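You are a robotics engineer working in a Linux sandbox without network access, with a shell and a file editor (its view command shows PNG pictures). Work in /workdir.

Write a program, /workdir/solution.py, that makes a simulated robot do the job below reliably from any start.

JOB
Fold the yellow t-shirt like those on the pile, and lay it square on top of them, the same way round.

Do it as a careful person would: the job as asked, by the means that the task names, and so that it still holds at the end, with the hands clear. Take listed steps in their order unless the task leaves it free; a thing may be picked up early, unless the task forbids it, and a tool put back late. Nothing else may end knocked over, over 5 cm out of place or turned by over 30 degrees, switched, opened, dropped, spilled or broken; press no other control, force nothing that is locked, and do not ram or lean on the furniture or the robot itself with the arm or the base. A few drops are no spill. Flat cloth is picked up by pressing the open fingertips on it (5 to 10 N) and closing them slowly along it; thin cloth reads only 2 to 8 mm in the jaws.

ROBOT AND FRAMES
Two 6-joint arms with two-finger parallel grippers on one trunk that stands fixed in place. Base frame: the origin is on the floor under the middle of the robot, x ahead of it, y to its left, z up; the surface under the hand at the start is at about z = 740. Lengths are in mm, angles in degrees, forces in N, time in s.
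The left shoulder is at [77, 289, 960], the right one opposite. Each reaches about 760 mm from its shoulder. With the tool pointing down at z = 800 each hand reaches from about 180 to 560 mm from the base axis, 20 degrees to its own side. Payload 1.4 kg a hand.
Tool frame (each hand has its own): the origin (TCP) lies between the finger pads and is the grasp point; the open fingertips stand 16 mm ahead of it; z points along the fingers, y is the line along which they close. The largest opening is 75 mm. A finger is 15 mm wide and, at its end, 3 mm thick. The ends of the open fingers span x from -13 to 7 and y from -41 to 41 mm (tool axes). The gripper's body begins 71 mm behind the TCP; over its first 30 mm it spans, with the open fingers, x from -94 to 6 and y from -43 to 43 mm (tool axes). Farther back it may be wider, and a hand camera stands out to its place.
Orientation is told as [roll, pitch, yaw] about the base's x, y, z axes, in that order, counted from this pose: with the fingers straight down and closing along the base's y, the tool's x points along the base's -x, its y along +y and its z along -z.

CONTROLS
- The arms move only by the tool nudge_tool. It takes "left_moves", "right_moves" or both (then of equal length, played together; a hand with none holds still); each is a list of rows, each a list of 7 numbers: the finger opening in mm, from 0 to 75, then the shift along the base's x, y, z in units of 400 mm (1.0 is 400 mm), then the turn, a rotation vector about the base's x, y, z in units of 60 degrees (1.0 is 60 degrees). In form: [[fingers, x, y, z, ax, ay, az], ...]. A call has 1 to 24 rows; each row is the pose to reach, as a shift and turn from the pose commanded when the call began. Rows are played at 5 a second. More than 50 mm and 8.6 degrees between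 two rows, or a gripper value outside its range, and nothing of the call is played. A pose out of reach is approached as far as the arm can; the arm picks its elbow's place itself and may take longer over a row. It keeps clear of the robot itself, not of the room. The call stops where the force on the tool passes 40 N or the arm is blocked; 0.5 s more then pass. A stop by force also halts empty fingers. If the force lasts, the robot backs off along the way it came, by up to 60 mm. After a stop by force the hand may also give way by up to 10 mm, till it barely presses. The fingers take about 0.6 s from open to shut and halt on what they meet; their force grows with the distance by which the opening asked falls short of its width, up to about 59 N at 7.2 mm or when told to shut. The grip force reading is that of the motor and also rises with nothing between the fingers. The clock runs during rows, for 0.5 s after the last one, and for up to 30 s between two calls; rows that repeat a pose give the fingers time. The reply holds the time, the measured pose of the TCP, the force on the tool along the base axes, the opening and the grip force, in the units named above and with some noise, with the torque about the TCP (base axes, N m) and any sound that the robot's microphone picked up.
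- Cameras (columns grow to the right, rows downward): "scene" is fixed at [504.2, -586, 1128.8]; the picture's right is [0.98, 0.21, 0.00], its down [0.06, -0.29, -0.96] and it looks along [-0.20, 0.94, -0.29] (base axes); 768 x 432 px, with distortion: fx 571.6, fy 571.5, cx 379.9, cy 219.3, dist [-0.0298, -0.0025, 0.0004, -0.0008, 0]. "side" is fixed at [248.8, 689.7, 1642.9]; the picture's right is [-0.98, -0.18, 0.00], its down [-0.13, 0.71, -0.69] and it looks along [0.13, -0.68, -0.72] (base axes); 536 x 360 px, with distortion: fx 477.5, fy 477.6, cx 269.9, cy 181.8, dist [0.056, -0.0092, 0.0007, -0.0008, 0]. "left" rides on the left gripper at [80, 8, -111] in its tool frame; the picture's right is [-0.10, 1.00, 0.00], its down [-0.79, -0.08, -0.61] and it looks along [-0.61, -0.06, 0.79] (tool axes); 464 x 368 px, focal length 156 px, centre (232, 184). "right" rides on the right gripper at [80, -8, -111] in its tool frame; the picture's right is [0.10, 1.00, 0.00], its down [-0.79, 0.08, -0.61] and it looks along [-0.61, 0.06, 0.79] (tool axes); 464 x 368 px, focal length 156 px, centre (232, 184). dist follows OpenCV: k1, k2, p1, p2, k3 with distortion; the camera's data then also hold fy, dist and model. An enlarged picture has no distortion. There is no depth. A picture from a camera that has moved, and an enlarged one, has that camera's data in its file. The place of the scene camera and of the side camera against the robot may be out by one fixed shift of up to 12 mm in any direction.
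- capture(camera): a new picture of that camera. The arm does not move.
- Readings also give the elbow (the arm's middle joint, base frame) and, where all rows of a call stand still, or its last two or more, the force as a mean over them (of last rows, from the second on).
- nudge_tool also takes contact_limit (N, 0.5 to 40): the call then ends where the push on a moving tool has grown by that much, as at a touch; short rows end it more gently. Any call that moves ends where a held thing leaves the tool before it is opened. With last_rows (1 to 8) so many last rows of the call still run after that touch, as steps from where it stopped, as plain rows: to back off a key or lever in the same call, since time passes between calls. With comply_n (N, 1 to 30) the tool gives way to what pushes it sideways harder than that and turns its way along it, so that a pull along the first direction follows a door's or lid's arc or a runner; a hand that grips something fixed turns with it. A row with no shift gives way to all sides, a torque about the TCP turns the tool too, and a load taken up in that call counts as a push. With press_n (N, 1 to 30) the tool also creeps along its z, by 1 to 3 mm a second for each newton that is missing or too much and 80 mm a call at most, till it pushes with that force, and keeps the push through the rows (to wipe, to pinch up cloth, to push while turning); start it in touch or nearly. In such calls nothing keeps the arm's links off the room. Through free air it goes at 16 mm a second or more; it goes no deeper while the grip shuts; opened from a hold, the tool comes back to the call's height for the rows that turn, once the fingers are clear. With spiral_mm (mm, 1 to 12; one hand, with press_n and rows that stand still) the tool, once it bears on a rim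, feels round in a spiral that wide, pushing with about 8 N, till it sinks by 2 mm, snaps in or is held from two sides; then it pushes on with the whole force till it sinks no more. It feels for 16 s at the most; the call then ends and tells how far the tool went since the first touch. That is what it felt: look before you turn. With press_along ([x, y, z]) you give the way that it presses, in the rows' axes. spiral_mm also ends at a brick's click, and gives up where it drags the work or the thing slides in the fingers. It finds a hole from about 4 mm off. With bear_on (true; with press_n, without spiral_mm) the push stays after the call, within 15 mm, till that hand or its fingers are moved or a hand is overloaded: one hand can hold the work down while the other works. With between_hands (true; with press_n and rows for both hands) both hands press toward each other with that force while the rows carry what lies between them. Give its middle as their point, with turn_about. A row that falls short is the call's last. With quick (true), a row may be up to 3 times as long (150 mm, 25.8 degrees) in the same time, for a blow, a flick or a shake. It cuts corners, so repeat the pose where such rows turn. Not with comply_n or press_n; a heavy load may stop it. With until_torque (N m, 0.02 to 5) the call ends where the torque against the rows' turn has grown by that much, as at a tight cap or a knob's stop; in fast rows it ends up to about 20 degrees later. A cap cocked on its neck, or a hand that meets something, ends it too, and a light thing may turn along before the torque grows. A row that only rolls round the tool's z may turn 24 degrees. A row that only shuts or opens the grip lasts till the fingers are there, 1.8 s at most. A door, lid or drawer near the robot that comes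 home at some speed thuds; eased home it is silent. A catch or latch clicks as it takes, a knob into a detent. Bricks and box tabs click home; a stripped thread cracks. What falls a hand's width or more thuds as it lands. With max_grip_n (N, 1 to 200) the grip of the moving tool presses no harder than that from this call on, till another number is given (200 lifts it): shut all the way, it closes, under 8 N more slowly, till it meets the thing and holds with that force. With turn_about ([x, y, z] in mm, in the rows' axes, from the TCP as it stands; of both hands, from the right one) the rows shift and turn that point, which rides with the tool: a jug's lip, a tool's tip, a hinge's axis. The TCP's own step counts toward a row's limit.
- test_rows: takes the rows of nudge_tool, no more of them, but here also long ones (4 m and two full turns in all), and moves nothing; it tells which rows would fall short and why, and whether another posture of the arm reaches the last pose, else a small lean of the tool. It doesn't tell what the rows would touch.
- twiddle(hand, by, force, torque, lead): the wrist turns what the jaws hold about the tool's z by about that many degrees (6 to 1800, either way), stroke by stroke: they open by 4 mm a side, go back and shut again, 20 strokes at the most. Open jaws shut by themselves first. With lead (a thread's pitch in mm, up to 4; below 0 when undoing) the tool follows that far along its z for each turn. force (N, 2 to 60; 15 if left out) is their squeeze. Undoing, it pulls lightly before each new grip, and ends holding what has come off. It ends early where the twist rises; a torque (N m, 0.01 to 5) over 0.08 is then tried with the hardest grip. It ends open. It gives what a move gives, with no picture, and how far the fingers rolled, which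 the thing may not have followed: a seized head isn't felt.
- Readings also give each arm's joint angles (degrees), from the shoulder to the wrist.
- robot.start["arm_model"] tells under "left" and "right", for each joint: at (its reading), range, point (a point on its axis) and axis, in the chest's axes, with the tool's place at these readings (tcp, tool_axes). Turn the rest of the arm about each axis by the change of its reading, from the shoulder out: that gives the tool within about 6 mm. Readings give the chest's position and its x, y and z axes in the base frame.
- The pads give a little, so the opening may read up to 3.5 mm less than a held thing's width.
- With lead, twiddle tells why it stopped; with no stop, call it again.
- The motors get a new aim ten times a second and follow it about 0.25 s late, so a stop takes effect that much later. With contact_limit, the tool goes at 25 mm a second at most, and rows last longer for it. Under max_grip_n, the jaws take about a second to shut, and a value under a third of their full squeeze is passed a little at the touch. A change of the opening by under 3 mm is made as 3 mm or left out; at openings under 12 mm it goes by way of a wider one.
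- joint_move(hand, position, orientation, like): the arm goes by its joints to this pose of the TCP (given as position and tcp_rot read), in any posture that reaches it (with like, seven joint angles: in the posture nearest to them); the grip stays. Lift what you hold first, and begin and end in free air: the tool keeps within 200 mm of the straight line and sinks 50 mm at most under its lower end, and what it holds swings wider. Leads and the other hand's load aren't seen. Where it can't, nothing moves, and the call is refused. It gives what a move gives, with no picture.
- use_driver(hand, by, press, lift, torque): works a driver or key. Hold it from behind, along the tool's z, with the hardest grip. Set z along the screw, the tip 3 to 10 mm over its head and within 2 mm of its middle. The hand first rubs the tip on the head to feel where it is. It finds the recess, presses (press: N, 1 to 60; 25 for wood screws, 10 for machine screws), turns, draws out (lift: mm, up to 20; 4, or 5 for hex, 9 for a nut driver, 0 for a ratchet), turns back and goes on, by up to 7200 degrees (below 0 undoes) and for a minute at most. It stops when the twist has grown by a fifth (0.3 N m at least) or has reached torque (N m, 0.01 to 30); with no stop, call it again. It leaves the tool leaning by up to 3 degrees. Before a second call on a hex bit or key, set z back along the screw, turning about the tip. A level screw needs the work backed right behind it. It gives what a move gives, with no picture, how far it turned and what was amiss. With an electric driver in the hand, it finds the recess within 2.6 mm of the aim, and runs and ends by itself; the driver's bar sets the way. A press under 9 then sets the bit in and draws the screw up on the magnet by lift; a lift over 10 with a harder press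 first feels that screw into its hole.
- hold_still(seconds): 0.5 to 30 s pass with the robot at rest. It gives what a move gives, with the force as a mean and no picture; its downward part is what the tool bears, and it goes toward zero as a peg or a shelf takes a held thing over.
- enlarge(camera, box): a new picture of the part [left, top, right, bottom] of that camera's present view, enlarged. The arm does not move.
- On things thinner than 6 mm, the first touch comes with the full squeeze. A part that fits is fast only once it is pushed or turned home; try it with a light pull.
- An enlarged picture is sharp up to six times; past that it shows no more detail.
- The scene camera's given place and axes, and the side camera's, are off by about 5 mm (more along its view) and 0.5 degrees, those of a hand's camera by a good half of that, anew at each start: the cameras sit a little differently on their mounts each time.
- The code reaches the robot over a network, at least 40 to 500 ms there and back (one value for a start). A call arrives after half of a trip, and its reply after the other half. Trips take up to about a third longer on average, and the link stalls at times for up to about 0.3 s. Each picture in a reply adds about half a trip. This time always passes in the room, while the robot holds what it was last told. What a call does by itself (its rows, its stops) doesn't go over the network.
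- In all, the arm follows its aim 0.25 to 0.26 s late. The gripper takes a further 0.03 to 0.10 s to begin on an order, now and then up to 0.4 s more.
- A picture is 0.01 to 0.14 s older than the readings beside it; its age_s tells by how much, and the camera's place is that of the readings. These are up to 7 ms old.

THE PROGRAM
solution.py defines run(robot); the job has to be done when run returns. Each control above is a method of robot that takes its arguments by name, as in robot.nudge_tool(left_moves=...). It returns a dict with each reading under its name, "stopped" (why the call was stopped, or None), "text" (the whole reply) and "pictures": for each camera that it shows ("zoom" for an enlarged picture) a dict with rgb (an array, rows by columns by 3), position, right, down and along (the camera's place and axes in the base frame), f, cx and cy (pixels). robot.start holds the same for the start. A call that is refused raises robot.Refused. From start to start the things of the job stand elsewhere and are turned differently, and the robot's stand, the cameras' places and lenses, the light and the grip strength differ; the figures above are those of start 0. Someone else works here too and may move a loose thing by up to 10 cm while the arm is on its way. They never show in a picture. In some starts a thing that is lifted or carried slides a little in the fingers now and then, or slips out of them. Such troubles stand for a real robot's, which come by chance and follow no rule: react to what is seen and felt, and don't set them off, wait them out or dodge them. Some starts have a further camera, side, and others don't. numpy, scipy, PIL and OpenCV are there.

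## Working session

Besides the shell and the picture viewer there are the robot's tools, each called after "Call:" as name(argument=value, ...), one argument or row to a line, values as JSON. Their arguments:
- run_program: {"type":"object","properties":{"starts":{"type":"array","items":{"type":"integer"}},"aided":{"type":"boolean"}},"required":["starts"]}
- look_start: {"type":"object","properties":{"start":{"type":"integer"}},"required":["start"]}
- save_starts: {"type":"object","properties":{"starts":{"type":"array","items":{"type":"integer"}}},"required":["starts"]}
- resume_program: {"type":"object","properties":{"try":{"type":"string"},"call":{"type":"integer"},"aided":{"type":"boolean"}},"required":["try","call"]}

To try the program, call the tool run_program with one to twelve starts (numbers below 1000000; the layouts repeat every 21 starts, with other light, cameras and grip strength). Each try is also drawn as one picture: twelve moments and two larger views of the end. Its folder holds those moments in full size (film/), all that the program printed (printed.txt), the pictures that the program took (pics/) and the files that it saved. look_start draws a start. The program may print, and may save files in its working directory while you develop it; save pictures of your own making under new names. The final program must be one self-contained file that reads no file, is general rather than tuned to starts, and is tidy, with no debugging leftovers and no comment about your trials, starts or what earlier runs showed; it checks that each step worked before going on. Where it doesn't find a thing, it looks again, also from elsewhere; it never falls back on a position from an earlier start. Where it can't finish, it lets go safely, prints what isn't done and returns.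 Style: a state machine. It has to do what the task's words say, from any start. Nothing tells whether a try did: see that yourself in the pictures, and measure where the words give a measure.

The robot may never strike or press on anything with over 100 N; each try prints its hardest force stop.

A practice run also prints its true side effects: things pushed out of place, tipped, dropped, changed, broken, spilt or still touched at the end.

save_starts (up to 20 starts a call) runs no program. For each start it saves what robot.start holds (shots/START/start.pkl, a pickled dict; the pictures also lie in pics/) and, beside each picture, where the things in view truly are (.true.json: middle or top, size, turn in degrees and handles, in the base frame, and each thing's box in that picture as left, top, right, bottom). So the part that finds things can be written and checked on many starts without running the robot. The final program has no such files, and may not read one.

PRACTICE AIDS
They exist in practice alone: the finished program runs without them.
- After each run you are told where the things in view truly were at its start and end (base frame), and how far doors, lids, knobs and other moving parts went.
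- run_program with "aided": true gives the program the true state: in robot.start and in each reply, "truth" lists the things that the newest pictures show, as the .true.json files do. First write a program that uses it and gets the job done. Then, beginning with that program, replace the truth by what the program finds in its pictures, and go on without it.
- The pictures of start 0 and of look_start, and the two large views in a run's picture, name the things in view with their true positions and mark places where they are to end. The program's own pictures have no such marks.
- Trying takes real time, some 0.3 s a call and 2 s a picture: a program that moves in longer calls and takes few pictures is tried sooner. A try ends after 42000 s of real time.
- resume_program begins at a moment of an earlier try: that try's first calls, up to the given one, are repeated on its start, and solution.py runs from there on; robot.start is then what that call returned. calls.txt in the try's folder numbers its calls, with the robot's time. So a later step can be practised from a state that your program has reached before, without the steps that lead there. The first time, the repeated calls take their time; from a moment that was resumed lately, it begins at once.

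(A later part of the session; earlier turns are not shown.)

```bash
cd /workdir; ls; ls dev; wc -l dev/*.py; cat dev/core.py
```

```text
__pycache__
dev
pics
runs
shots
solution.py
start0
a7.py
a7b.py
a7c.py
cal.py
cal2.py
cal3.py
cal4.py
cal5.py
cc.py
core.py
cr.py
dbg.py
dp.py
e1.py
e10.py
e11.py
e12.py
e13.py
e14.py
e2.py
e3.py
e4.py
e5.py
e6.py
e7.py
e8.py
e9.py
ex.py
fake.py
fin.py
fs.py
geo.py
hv.py
insp.py
jc.py
jc2.py
jc3.py
jc4.py
jc5.py
jc6.py
jc7.py
job.py
kin.py
lg.sh
lib0.py
m_right.png
m_scene.png
m_side.png
mid.py
mk.sh
mo.py
mont.py
ol.py
pl.py
plan.py
pm.py
pt.py
pv.py
rv.py
rw.py
s1.py
s2.py
s3.py
s4.py
see.py
see0.py
sub.py
summ.py
t.png
t2.png
tl.py
v14
v16
v19
vt.py
vt1.py
vt2.py
vt3.py
vt4.py
vt5.py
vt6.py
vt7.py
vt8.py
    19 dev/a7.py
    58 dev/a7b.py
     3 dev/a7c.py
    40 dev/cal.py
    13 dev/cal2.py
    17 dev/cal3.py
    11 dev/cal4.py
    19 dev/cal5.py
    17 dev/cc.py
   309 dev/core.py
    15 dev/cr.py
    64 dev/dbg.py
     6 dev/dp.py
    14 dev/e1.py
    26 dev/e10.py
    26 dev/e11.py
    21 dev/e12.py
    20 dev/e13.py
    12 dev/e14.py
    67 dev/e2.py
    29 dev/e3.py
    38 dev/e4.py
    59 dev/e5.py
    50 dev/e6.py
    78 dev/e7.py
    13 dev/e8.py
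    23 dev/e9.py
    31 dev/ex.py
    40 dev/fake.py
    14 dev/fin.py
    17 dev/fs.py
    25 dev/geo.py
    23 dev/hv.py
    24 dev/insp.py
    26 dev/jc.py
    21 dev/jc2.py
    30 dev/jc3.py
    16 dev/jc4.py
    13 dev/jc5.py
    12 dev/jc6.py
    12 dev/jc7.py
   251 dev/job.py
    46 dev/kin.py
   103 dev/lib0.py
    85 dev/mid.py
     8 dev/mo.py
    13 dev/mont.py
    13 dev/ol.py
    13 dev/pl.py
   240 dev/plan.py
    16 dev/pm.py
    18 dev/pt.py
     9 dev/pv.py
    11 dev/rv.py
    17 dev/rw.py
    25 dev/s1.py
    20 dev/s2.py
    48 dev/s3.py
    25 dev/s4.py
   201 dev/see.py
    85 dev/see0.py
     6 dev/sub.py
    12 dev/summ.py
    11 dev/tl.py
     8 dev/vt.py
    10 dev/vt1.py
    21 dev/vt2.py
    14 dev/vt3.py
     8 dev/vt4.py
     8 dev/vt5.py
    11 dev/vt6.py
     7 dev/vt7.py
    12 dev/vt8.py
  2746 total
from collections import Counter
from contextlib import suppress
from dataclasses import dataclass, replace
from itertools import islice, permutations, takewhile

import cv2
import numpy as np
from scipy import ndimage
from scipy.linalg import block_diag
from scipy.spatial.transform import Rotation

HANDS = ("left", "right")
TABLE = 740.0
UP = np.array([0.0, 0.0, 1.0])
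SIDE = {"left": 1, "right": -1}


# ---------------------------------------------------------------- geometry

def axes(heading):
    """Unit vectors along a heading and to its left."""
    c, s = np.cos(np.radians(heading)), np.sin(np.radians(heading))
    return np.array([c, s]), np.array([-s, c])


def heading_of(d):
    return float(np.degrees(np.arctan2(d[1], d[0])))


def wrap(angle):
    return (angle + 180.0) % 360.0 - 180.0


def above(xy, height):
    return np.array([xy[0], xy[1], TABLE + height])


def from_rpy(rpy):
    return Rotation.from_euler("xyz", rpy, degrees=True).as_matrix() @ np.diag([-1.0, 1.0, -1.0])


def facing(yaw, forward=0.0):
    """Tool pointing down, turned by yaw, with the fingers leaning forward."""
    return from_rpy([0.0, -forward, yaw])


def turned(rot, yaw):
    return Rotation.from_euler("z", yaw, degrees=True).as_matrix() @ rot


def leaned(rot, toward, angle):
    """The tool tilted so that its fingers lean toward a level direction."""
    axis = np.cross(-UP, [toward[0], toward[1], 0.0]) / np.hypot(toward[0], toward[1])
    return Rotation.from_rotvec(axis * angle, degrees=True).as_matrix() @ rot


def turn_between(a, b):
    return Rotation.from_matrix(b @ a.T).as_rotvec(degrees=True)


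def blend(a, b, t):
    return Rotation.from_rotvec(turn_between(a, b) * t, degrees=True).as_matrix() @ a


@dataclass(frozen=True)
class Frame:
    """A place and a heading on the table."""
    origin: np.ndarray
    heading: float

    def at(self, ahead, left):
        u, v = axes(self.heading)
        return self.origin + np.multiply.outer(ahead, u) + np.multiply.outer(left, v)

    def local(self, xy):
        return (np.asarray(xy)[..., :2] - self.origin) @ np.array(axes(self.heading)).T

    def shifted(self, ahead=0.0, left=0.0):
        return Frame(self.at(ahead, left), self.heading)

    def toward(self, other, t):
        return Frame(self.origin + (other.origin - self.origin) * t,
                     self.heading + wrap(other.heading - self.heading) * t)

    def near(self, other, distance, angle):
        return np.linalg.norm(other.origin - self.origin) < distance and abs(wrap(other.heading - self.heading)) < angle


# -------------------------------------------------------------- kinematics

SHOULDER = {"left": np.array([60.0, 300.0, 960.0]), "right": np.array([60.0, -300.0, 960.0])}
UPPER_ARM, FOREARM, WRIST, ELBOW_OFFSET = 264.0, 252.2, 74.0, 13.75
TIP_AHEAD = 16.0
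ROLL_LIMIT = 118.0
LEAST_BEND = 32.0  # a straighter elbow turns friction into large force readings
WRIST_TO_TIP = np.array([44.0, 0.0, 166.3 + TIP_AHEAD])
JOINT_LAG = np.array([0.35, 1.3, 1.05, 1.0, 0.87, 0.9])           # degrees, from friction
JOINT_STIFFNESS = np.array([80.0, 80.0, 60.0, 12.0, 12.0, 12.0])  # N m / rad
JOINT_SAG = np.array([0.0, 0.19, 0.27, 0.0, 0.0, 1.8])            # degrees for each mm a degree lowers the hand
HAND_WEIGHT_AT = np.array([-35.0, 0.0, -125.0])
CROSSBAR = np.array([[-80.0, -430.0, 805.0], [162.0, 430.0, 862.0]])
TOOL_BALLS = np.array(
    [[0, 25, -16, 12], [0, -25, -16, 12], [88, 0, -137, 22], [45, 0, -136, 12],
     [-44, 0, -146, 34], [-44, 0, -186, 34], [-25, 22, -66, 20], [-25, -22, -66, 20]]
    + [[x, y, -102, 19] for x in (-78, -44, -10) for y in (-27, 27)], float)


def slope(azimuth, elevation):
    a, e = np.radians([azimuth, elevation])
    return np.array([np.cos(a) * np.cos(e), np.sin(a) * np.cos(e), np.sin(e)])


def joints_for(hand, tip, rot):
    """Joint angles that put the fingertips there; a pose too far off overstretches the elbow."""
    wrist = tip - rot @ WRIST_TO_TIP - SHOULDER[hand]
    azimuth, z = heading_of(wrist), rot[:, 2]
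    out = slope(azimuth, 0)
    sway = np.degrees(np.arcsin(np.clip(z @ slope(azimuth + 90, 0), -1, 1)))
    down = heading_of([z @ out, -z[2]])
    r, h = (wrist - WRIST * slope(azimuth, -down)) @ np.array([out, UP]).T - [20.0, 0.0]
    cos_bend = (r * r + h * h - UPPER_ARM ** 2 - FOREARM ** 2) / (2 * UPPER_ARM * FOREARM)
    bend = np.arccos(np.clip(cos_bend, -1, 1)) - 2 * max(cos_bend - 1, 0)
    shoulder = 90 - heading_of([r, h]) - heading_of([UPPER_ARM + FOREARM * np.cos(bend), FOREARM * np.sin(bend)])
    elbow = np.degrees(bend) + ELBOW_OFFSET
    front = slope(azimuth, 90 - down)
    roll = heading_of([-rot[:, 0] @ front, -rot[:, 0] @ np.cross(front, z)])
    return np.array([azimuth, shoulder, elbow, down + 90 - shoulder - elbow, sway, roll])


def links(hand, q):
    """Elbow, end of the forearm, wrist, fingertips and the tool's axes at these joint angles."""
    down = q[1] + q[2] + q[3] - 90
    elbow = SHOULDER[hand] + 20 * slope(q[0], 0) + UPPER_ARM * slope(q[0], 90 - q[1])
    fore = elbow + FOREARM * slope(q[0], 90 - q[1] - q[2] + ELBOW_OFFSET)
    wrist = fore + WRIST * slope(q[0], -down)
    sway, roll = np.radians(q[4:])
    front = slope(q[0], 90 - down)
    z = slope(q[0], -down) * np.cos(sway) + slope(q[0] + 90, 0) * np.sin(sway)
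    x = -front * np.cos(roll) - np.cross(front, z) * np.sin(roll)
    rot = np.column_stack([x, np.cross(z, x), z])
    return elbow, fore, wrist, wrist + rot @ WRIST_TO_TIP, rot


def joint_margins(hand, tip, rot):
    """Degrees left to each joint limit and to a stretched elbow."""
    q = joints_for(hand, tip, rot)
    return np.array([118 - q[1], q[1] + 88, q[2] - ELBOW_OFFSET - LEAST_BEND, 175 - q[2],
                     88 - abs(q[3]), 88 - abs(q[4]), ROLL_LIMIT - abs(q[5])])


def joint_room(hand, tip, rot):
    return joint_margins(hand, tip, rot).min()


def body_balls(hand, tip, rot):
    """Balls (x, y, z, radius) that cover the hand and the forearm."""
    q = joints_for(hand, tip, rot)
    elbow, fore, wrist = links(hand, q)[:3]
    arm = [wrist + 45 * slope(q[0], 180 - q[1] - q[2] - q[3]), (wrist + fore) / 2]
    arm += [elbow + (fore - elbow) * t for t in np.linspace(0, 1, 5)]
    return np.vstack([np.column_stack([tip + TOOL_BALLS[:, :3] @ rot.T, TOOL_BALLS[:, 3]]),
                      np.column_stack([arm, np.full(len(arm), 36.0)])])


def crossbar_gap(balls):
    outside = np.maximum(np.maximum(CROSSBAR[0] - balls[:, :3], balls[:, :3] - CROSSBAR[1]), 0)
    return (np.linalg.norm(outside, axis=1) - balls[:, 3]).min()


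def arms_gap(a, b):
    return (np.linalg.norm(a[:, None, :3] - b[None, :, :3], axis=2) - a[:, None, 3] - b[None, :, 3]).min()


def in_reach(hand, tip, rot, room=5.0):
    """The orientation, rolled back and leaned away from the shoulder as little as it takes to reach the place."""
    limit = ROLL_LIMIT - room - 1
    for angle in range(0, 72, 2):
        tilted = leaned(rot, tip - SHOULDER[hand], angle)
        for _ in range(3):
            roll = joints_for(hand, tip, tilted)[5]
            if abs(roll) <= limit:
                break
            tilted = tilted @ Rotation.from_euler("z", roll - np.clip(roll, -limit, limit), degrees=True).as_matrix()
        if joint_room(hand, tip, tilted) >= room:
            return tilted
    return rot


def joint_effects(hand, q, point=np.zeros(3)):
    """Turn and shift of a point on the tool (tool axes, from the fingertips) for a degree at each joint."""
    (tip, rot), *moved = (links(hand, q + step)[3:] for step in 0.01 * np.eye(7, 6, -1))
    return np.array([np.r_[turn_between(rot, r), t - tip + (r - rot) @ point] for t, r in moved]).T / 0.01


def give_for(hand, q, force):
    """Joint offsets that make the soft arm put this force on the fingertips."""
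    return np.degrees(np.degrees(force @ joint_effects(hand, q)[3:]) / 1000 / JOINT_STIFFNESS)


def reading_error(hand, tip, rot, point=np.zeros(3)):
    """Turn and shift of a point on the tool from where it is read: for each joint's offset, and by the arm's weight."""
    q, true_at = joints_for(hand, tip, rot), joints_for(hand, above([400, SIDE[hand] * 300], 60), facing(0))
    effects, zeroed = joint_effects(hand, q, point), joint_effects(hand, true_at) * (np.arange(6) > 2)[:, None]
    load = joint_effects(hand, true_at, HAND_WEIGHT_AT)[5] - joint_effects(hand, q, HAND_WEIGHT_AT)[5]
    return effects - zeroed, effects @ (JOINT_SAG * load)


# -------------------------------------------------------------------- arms

@dataclass(frozen=True)
class Pose:
    """Where the fingertips are to be, their opening and their push on what lies below."""
    tip: np.ndarray
    rot: np.ndarray
    gap: float
    push: float = 0.0

    def toward(self, other, t):
        return Pose(self.tip + (other.tip - self.tip) * t, blend(self.rot, other.rot, t),
                    self.gap + (other.gap - self.gap) * t, self.push + (other.push - self.push) * t)

    def same_as(self, other):
        return np.allclose(self.tip, other.tip, atol=1) and np.allclose(self.rot, other.rot, atol=0.01)


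class Halted(Exception):
    """A move did not run to its end."""


class Arms:
    """Plays paths of fingertip poses, leading each joint by what friction holds it back."""

    def __init__(self, robot):
        self.robot, self.reading = robot, robot.start
        self.pose, self.sent, self.lead = {}, {}, {}
        self.offsets = {hand: np.zeros(6) for hand in HANDS}
        for hand in HANDS:
            self.adopt(hand, min(self.opening(hand), 75.0))

    def read(self, hand, gap=0.0):
        rot = from_rpy(self.reading[hand + "_tcp_rot"])
        return Pose(np.array(self.reading[hand + "_position"]) + TIP_AHEAD * rot[:, 2], rot, gap)

    def corrected(self, hand, pose, sign=1):
        """The true pose for a reading; with sign -1, the reading for a true pose."""
        effects, sag = reading_error(hand, pose.tip, pose.rot)
        turn, shift = np.split(sign * (effects @ self.offsets[hand] + sag), 2)
        return replace(pose, tip=pose.tip + shift, rot=Rotation.from_rotvec(turn, degrees=True).as_matrix() @ pose.rot)

    def tip(self, hand):
        return self.corrected(hand, self.read(hand)).tip

    def opening(self, hand):
        return self.reading[hand + "_finger_gap"]

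    def adopt(self, hand, gap):
        self.sent[hand] = self.read(hand, gap)
        self.pose[hand] = self.corrected(hand, self.sent[hand])
        self.lead[hand] = np.zeros(6)

    def change(self, hand, shift=(0, 0, 0), **fields):
        return replace(self.pose[hand], **{"tip": self.pose[hand].tip + shift, **fields})

    def move(self, paths, step=40.0, turn=6.5, hold=0):
        """paths: for each hand a pose or a list of poses; the hands pass them together."""
        paths = {h: p if isinstance(p, list) else [p] for h, p in paths.items()}
        rows = []
        for goals in zip(*paths.values()):
            legs = {h: (self.pose[h], goal) for h, goal in zip(paths, goals)}
            count = self.row_count(legs, step, turn)
            for k in range(1, count + 1):
                aims = {h: self.aim(h, a.toward(b, k / count)) for h, (a, b) in legs.items()}
                jumps = {h: ((rows[-1] if rows else self.sent)[h], aims[h]) for h in aims}
                parts = self.row_count(jumps, 49.0, 8.5)
                rows += [{h: a.toward(b, j / parts) for h, (a, b) in jumps.items()} for j in range(1, parts + 1)]
        rows += rows[-1:] * hold
        for first in range(0, len(rows), 24):
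            self.play(rows[first:first + 24])

    @staticmethod
    def row_count(legs, step, turn):
        return int(max(1, *(np.ceil(max(np.linalg.norm(tcp(b) - tcp(a)) / step,
                                        np.linalg.norm(turn_between(a.rot, b.rot)) / turn))
                            for a, b in legs.values())))

    def aim(self, hand, pose):
        """The command that brings the hand to this pose from the one before."""
        readings = (self.corrected(hand, p, -1) for p in (self.pose[hand], pose))
        before, q = (joints_for(hand, p.tip, in_reach(hand, p.tip, p.rot, 1.5)) for p in readings)
        self.lead[hand] = np.clip(self.lead[hand] + (q - before) / 0.25, -1, 1)
        self.pose[hand] = pose
        q = q + self.lead[hand] * JOINT_LAG + give_for(hand, q, -pose.push * UP)
        q[2] = max(q[2], ELBOW_OFFSET + 14)
        return Pose(*links(hand, q)[3:], pose.gap)

    def play(self, rows):
        moves = {h + "_moves": [[float(x) for x in (row[h].gap, *(tcp(row[h]) - tcp(self.sent[h])) / 400,
                                                    *turn_between(self.sent[h].rot, row[h].rot) / 60)]
                                for row in rows] for h in rows[0]}
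        self.reading = self.robot.nudge_tool(**moves)
        self.sent.update(rows[-1])
        if self.reading["stopped"] or "out of reach" in self.reading["text"]:
            for hand in rows[0]:
                self.adopt(hand, rows[-1][hand].gap)
            raise Halted(self.reading["stopped"] or "a pose was out of reach")


def tcp(pose):
    return pose.tip - TIP_AHEAD * pose.rot[:, 2]
```

```bash
cd /workdir; cat dev/see.py
```

```text
# ------------------------------------------------------------------ shapes

class Pattern:
    """A flat shape's outline and printed dots in its own frame (ahead = toward the collar)."""

    def __init__(self, name, half_outline, dots, height, enough, fit_to=("outline", "dots"), firm=(np.inf, np.inf)):
        self.name, self.enough, self.fit_to = name, enough, fit_to
        half = np.array(half_outline, float)
        self.outline = np.vstack([half, half[::-1] * [1, -1]])
        self.dots, self.height, self.firm = np.array(dots, float), height, firm
        self.radius = np.linalg.norm(half, axis=1).max()

    def to_outline(self, points):
        """Distance to the outline, negative inside."""
        sides = np.roll(self.outline, -1, 0) - self.outline
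        rel = points[:, None] - self.outline
        along = np.clip((rel * sides).sum(-1) / np.maximum((sides * sides).sum(-1), 1e-9), 0, 1)
        distance = np.linalg.norm(rel - along[..., None] * sides, axis=-1).min(1)
        spans = (rel[..., 1] > 0) != (rel[..., 1] > sides[:, 1])
        ahead = (rel[..., 0] * sides[:, 1] - rel[..., 1] * sides[:, 0]) * sides[:, 1] < 0
        return np.where((spans & ahead).sum(1) % 2, -distance, distance)

    def to_dots(self, points):
        return (np.linalg.norm(points[:, None] - self.dots[:, :2], axis=-1) - self.dots[:, 2]).min(1)

    def distance(self, points):
        """Distance to the yellow part, negative inside."""
        distances = {"outline": self.to_outline(points), "dots": -self.to_dots(points)}
        return np.max([distances[part] for part in self.fit_to], axis=0)

    def expected(self, points):
        """+1 where the shape is yellow, below 0 on its dots and just outside it."""
        outside = self.to_outline(points)
        dots = self.to_dots(points)
        return np.where(dots < 0, -4.0, np.where(outside < 0, 1.0 + 2 * (dots < 12), -1.0 * (outside < 30)))

    def covers(self, frame, places):
        """Which of a grid of places lie under or right beside the shape."""
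        return self.to_outline(frame.local(places).reshape(-1, 2)).reshape(places.shape[:-1]) < 12

    def keeps_shape(self, points):
        """Which points lie in the part that does not crumple."""
        return np.all(np.abs(points) < self.firm, axis=1)


FOLD_AT = 228.0
SHIRT_EDGE = np.array([[0, 166.3], [262, 165.3], [247, 203.7], [336, 260], [391, 165.7], [432, 64.6],
                       [442, 55.6], [431.5, 31], [428.3, 0]])
SHIRT_DOTS = np.array([[279.7, 24.2, 33.3], [305.7, -23.6, 23.7], [258.4, -32.8, 15.0], [331.6, 15.4, 11.7]])
HALF_LENGTH = (442 - FOLD_AT) / 2
HALVED_EDGE = np.vstack([[FOLD_AT, 166], [262, 166], [300, 215], [345, 215], SHIRT_EDGE[4:]])
PILE_HALF = np.array([114.5, 94.5])
PILE_EDGE = [[-116, 0], [-113, 70], [-101, 88], [84, 91], [95, 61], [105, 51], [97, 27], [94, 0]]
STACK_EDGE = [[-115, 0], [-115, 70], [-108, 92], [88, 92], [100, 61], [109, 52], [102, 27], [99, 0]]
FLAT = Pattern("shirt", SHIRT_EDGE - [FOLD_AT, 0], SHIRT_DOTS - [FOLD_AT, 0, 0], 3.0, 0.8)
HALVED = Pattern("halved shirt", HALVED_EDGE - [FOLD_AT + HALF_LENGTH, 0], SHIRT_DOTS - [FOLD_AT + HALF_LENGTH, 0, 0],
                 12.0, 0.5, firm=[150, 115])
PILE = Pattern("pile", PILE_EDGE, SHIRT_DOTS - [332.5, -1.5, 0], 33.0, 0.8)
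STACK = Pattern("pile", STACK_EDGE, HALVED.dots, 55.0, 0.35, fit_to=["outline"])
PRINT = Pattern("print", STACK_EDGE, HALVED.dots, 66.0, 0.5, fit_to=["dots"])


# ------------------------------------------------------------------ vision

class View:
    """A hand camera's picture, sorted into yellow cloth, the robot's dark parts and the rest."""

    def __init__(self, hand, picture, pose):
        self.hand, self.position = hand, np.array(picture["position"], float)
        joints, self.sag = reading_error(hand, pose.tip, pose.rot, (self.position - pose.tip) @ pose.rot)
        self.effects = np.hstack([joints, block_diag(pose.rot, pose.rot)])
        self.axes = np.column_stack([picture["right"], picture["down"], picture["along"]])
        self.focal, self.centre = picture["f"], np.array([picture["cx"], picture["cy"]]) - 0.5
        rgb = cv2.GaussianBlur(np.asarray(picture["rgb"], np.float32), (0, 0), 0.7)
        red, green, blue = np.moveaxis(rgb, -1, 0)
        tint, light = np.minimum(red, 1.2 * green) - blue, rgb.max(-1)
        core = ndimage.binary_opening((tint > 0.42 * light + 6) & (green > 0.62 * red))
        high, low = ndimage.maximum_filter(tint * core, 7), np.minimum(ndimage.minimum_filter(tint, 7), 0)
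        self.tint = (tint - low) / np.maximum(high - low, 1) * ndimage.binary_dilation(core, iterations=3)
        self.yellow = core | (self.tint > 0.5)
        usual = np.median(light[core]) if core.any() else 120.0
        self.dark = ndimage.binary_dilation((light < 0.45 * usual) & ~self.yellow, iterations=2)
        self.edges, self.outward = self.border()

    def camera(self, error):
        """Place and axes of the camera, given its turn and shift from the reading."""
        turn, shift = np.split(error + self.sag, 2)
        return self.position + shift, Rotation.from_rotvec(turn, degrees=True).as_matrix() @ self.axes

    def ground(self, camera, pixels, height):
        position, turn = camera
        rays = np.column_stack([(pixels - self.centre) / self.focal, np.ones(len(pixels))]) @ turn.T
        return position[:2] + rays[:, :2] * (TABLE + height - position[2]) / np.minimum(rays[:, 2:], -0.05)

    def evidence(self, camera, xy, height):
        """For a grid of places: +1 where the picture shows yellow, -1 where it does not, 0 where it cannot tell."""
        position, turn = camera
        local = (np.dstack([xy, np.full(xy.shape[:2], TABLE + height)]) - position) @ turn
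        pixels = np.clip(self.centre + self.focal * local[..., :2] / np.maximum(local[..., 2:], 1e-3), -9, 9999)
        picture = np.where(self.yellow, 1, np.where(self.dark, 0, -1)).astype(np.float32)
        return cv2.remap(picture, pixels.astype(np.float32), None, cv2.INTER_LINEAR)

    def border(self):
        """Pixels, to a fraction, where the cloth ends on something other than the robot, and the way out of it."""
        points, slopes = [], [ndimage.gaussian_filter(self.tint, 1.0, order) for order in ((0, 1), (1, 0))]
        for down, right in ((1, 0), (0, 1)):
            rows, cols = np.nonzero(np.diff(self.yellow, axis=right))
            a, b = self.tint[rows, cols], self.tint[rows + down, cols + right]
            good = ((a > 0.5) != (b > 0.5)) & ~self.dark[rows, cols] & ~self.dark[rows + down, cols + right]
            rows, cols, part = rows[good], cols[good], (0.5 - a[good]) / (b - a)[good]
            points.append(np.column_stack([cols + part * right, rows + part * down] + [-s[rows, cols] for s in slopes]))
        return np.hsplit(np.vstack(points), 2)

    def places(self, pattern, x, pixels):
        """Pixels in the pattern's frame; x holds that frame, the camera's turn and shift, and the edges' blur."""
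        return Frame(x[:2], x[2]).local(self.ground(self.camera(x[3:9]), pixels, pattern.height))

    def edges_near(self, pattern, x, gate):
        local = self.places(pattern, x, self.edges)
        close = np.flatnonzero((np.abs(pattern.distance(local)) < gate) & pattern.keeps_shape(local))
        return close[::len(close) // 250 + 1]

    def misfit(self, pattern, x, gate):
        """For each edge point near the pattern: its weighted miss in pixels, and how that changes with x."""
        close = self.edges_near(pattern, x, gate)
        pixels, outward = self.edges[close], self.outward[close]
        miss, *beside = (pattern.distance(self.places(pattern, x, pixels + d)) for d in ([0, 0], [0.3, 0], [0, 0.3]))
        rise = (np.array(beside) - miss).T / 0.3
        per_pixel = np.maximum(np.linalg.norm(rise, axis=1), 0.7)
        alike = (rise * outward).sum(1) > 0.6 * per_pixel * np.linalg.norm(outward, axis=1)
        weight = 0.6 * alike / np.sqrt(1 + (miss / np.maximum(gate / 5, 0.5 * per_pixel)) ** 2)
        slopes = [(pattern.distance(self.places(pattern, x + d, pixels)) - miss) / 0.02 for d in 0.02 * np.eye(9, 10)]
        return (np.array([miss - x[9] * per_pixel, *slopes, -per_pixel]) * weight / per_pixel).T

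    def agreement(self, pattern, x):
        misses = pattern.distance(self.places(pattern, x, self.edges[self.edges_near(pattern, x, 25)]))
        return np.mean(np.abs(misses) < 5) if len(misses) > 60 else 0.0


def grid(first, second):
    return np.dstack(np.meshgrid(first, second, indexing="ij"))


class Eyes:
    """Finds the shapes in the hand cameras' pictures and learns how far each arm is off its readings."""

    CELL = 6.0
    TABLE_GRID = grid(np.arange(0, 1000, CELL), np.arange(-850, 750, CELL))
    USUAL_ERRORS = [0.35, 0.35, 0.35, 2, 2, 2, 0.3, 0.3, 0.1, 2.3, 2.3, 2]  # joints, turn and shift of the camera

    def __init__(self):
        self.errors, self.certainty = np.zeros((2, 12)), np.diag(1 / np.tile(self.USUAL_ERRORS, 2))

    def camera(self, view):
        return view.camera(view.effects @ self.errors[HANDS.index(view.hand)])

    def search(self, views, pattern, guess=None, covered=None):
        """The pose at which the pattern suits any one of the pictures best, and how well (1 at most)."""
        reach = np.ceil((pattern.radius + 30) / self.CELL)
        cells = grid(*2 * [np.arange(-reach, reach + 1) * self.CELL])
        maps = [v.evidence(self.camera(v), self.TABLE_GRID, pattern.height) for v in views]
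        if covered is not None:
            maps = [np.where(covered(self.TABLE_GRID), np.minimum(m, 0), m) for m in maps]
        best = None, -1.0
        for heading in np.arange(-180, 180, 8) if guess is None else guess.heading + np.arange(-48, 49, 4):
            stencil = pattern.expected(Frame(np.zeros(2), heading).local(cells).reshape(-1, 2))
            stencil = (stencil / np.abs(stencil).sum()).reshape(cells.shape[:2]).astype(np.float32)
            for evidence in maps:
                scores = cv2.filter2D(evidence, -1, stencil, borderType=cv2.BORDER_CONSTANT)
                if scores.max() > best[1]:
                    best = Frame(self.TABLE_GRID.reshape(-1, 2)[scores.argmax()], float(heading)), scores.max()
        return best

    def fit(self, views, pattern, frame):
        """Fits the pattern to the cloth's edges; returns its pose and the best picture's share of edges that agree."""
        own = np.tile([0.3, 0.3, 0.3, 1.5, 1.5, 1 + pattern.height / 6, 0.4], len(views))
        prior = block_diag(np.eye(3) / 100, self.certainty, np.diag(1 / own))
        x = start = np.r_[frame.origin, frame.heading, self.errors.ravel(), 0 * own]
        maps = np.zeros((len(views), 10, len(x)))
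        for i, view in enumerate(views):
            maps[i, :3, :3] = np.eye(3)
            maps[i, 3:9, 3:27] = np.kron(np.eye(2)[HANDS.index(view.hand)], view.effects)
            maps[i, 3:, 27 + 7 * i:34 + 7 * i] = np.eye(7)
        for gate in (40, 35, 30, 25, 18, 12, 8, 8):
            misfits = [view.misfit(pattern, m @ x, gate) for view, m in zip(views, maps)]
            slopes = np.vstack([prior] + [misfit[:, 1:] @ m for misfit, m in zip(misfits, maps)])
            misses = np.concatenate([prior @ (x - start)] + [misfit[:, 0] for misfit in misfits])
            x = x - np.linalg.lstsq(slopes, misses, rcond=None)[0]
        agreement = max(view.agreement(pattern, m @ x) for view, m in zip(views, maps))
        if pattern is FLAT and agreement > pattern.enough:
            spread = np.linalg.inv(slopes.T @ slopes)[3:27, 3:27]
            self.errors, self.certainty = x[3:27].reshape(2, 12), np.linalg.cholesky(np.linalg.inv(spread)).T
        return Frame(x[:2], wrap(x[2])), agreement

    def overhang(self, view, frame):
        """How far yellow cloth stands out beyond a pile that lies at this frame."""
        cells = grid(*2 * [np.arange(-200.0, 201.0, 2.0)])
        yellow = view.evidence(self.camera(view), frame.at(cells[..., 0], cells[..., 1]), STACK.height) > 0
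        return (np.abs(cells) - PILE_HALF).max(-1)[ndimage.binary_opening(yellow, iterations=2)].max(initial=-99)
```

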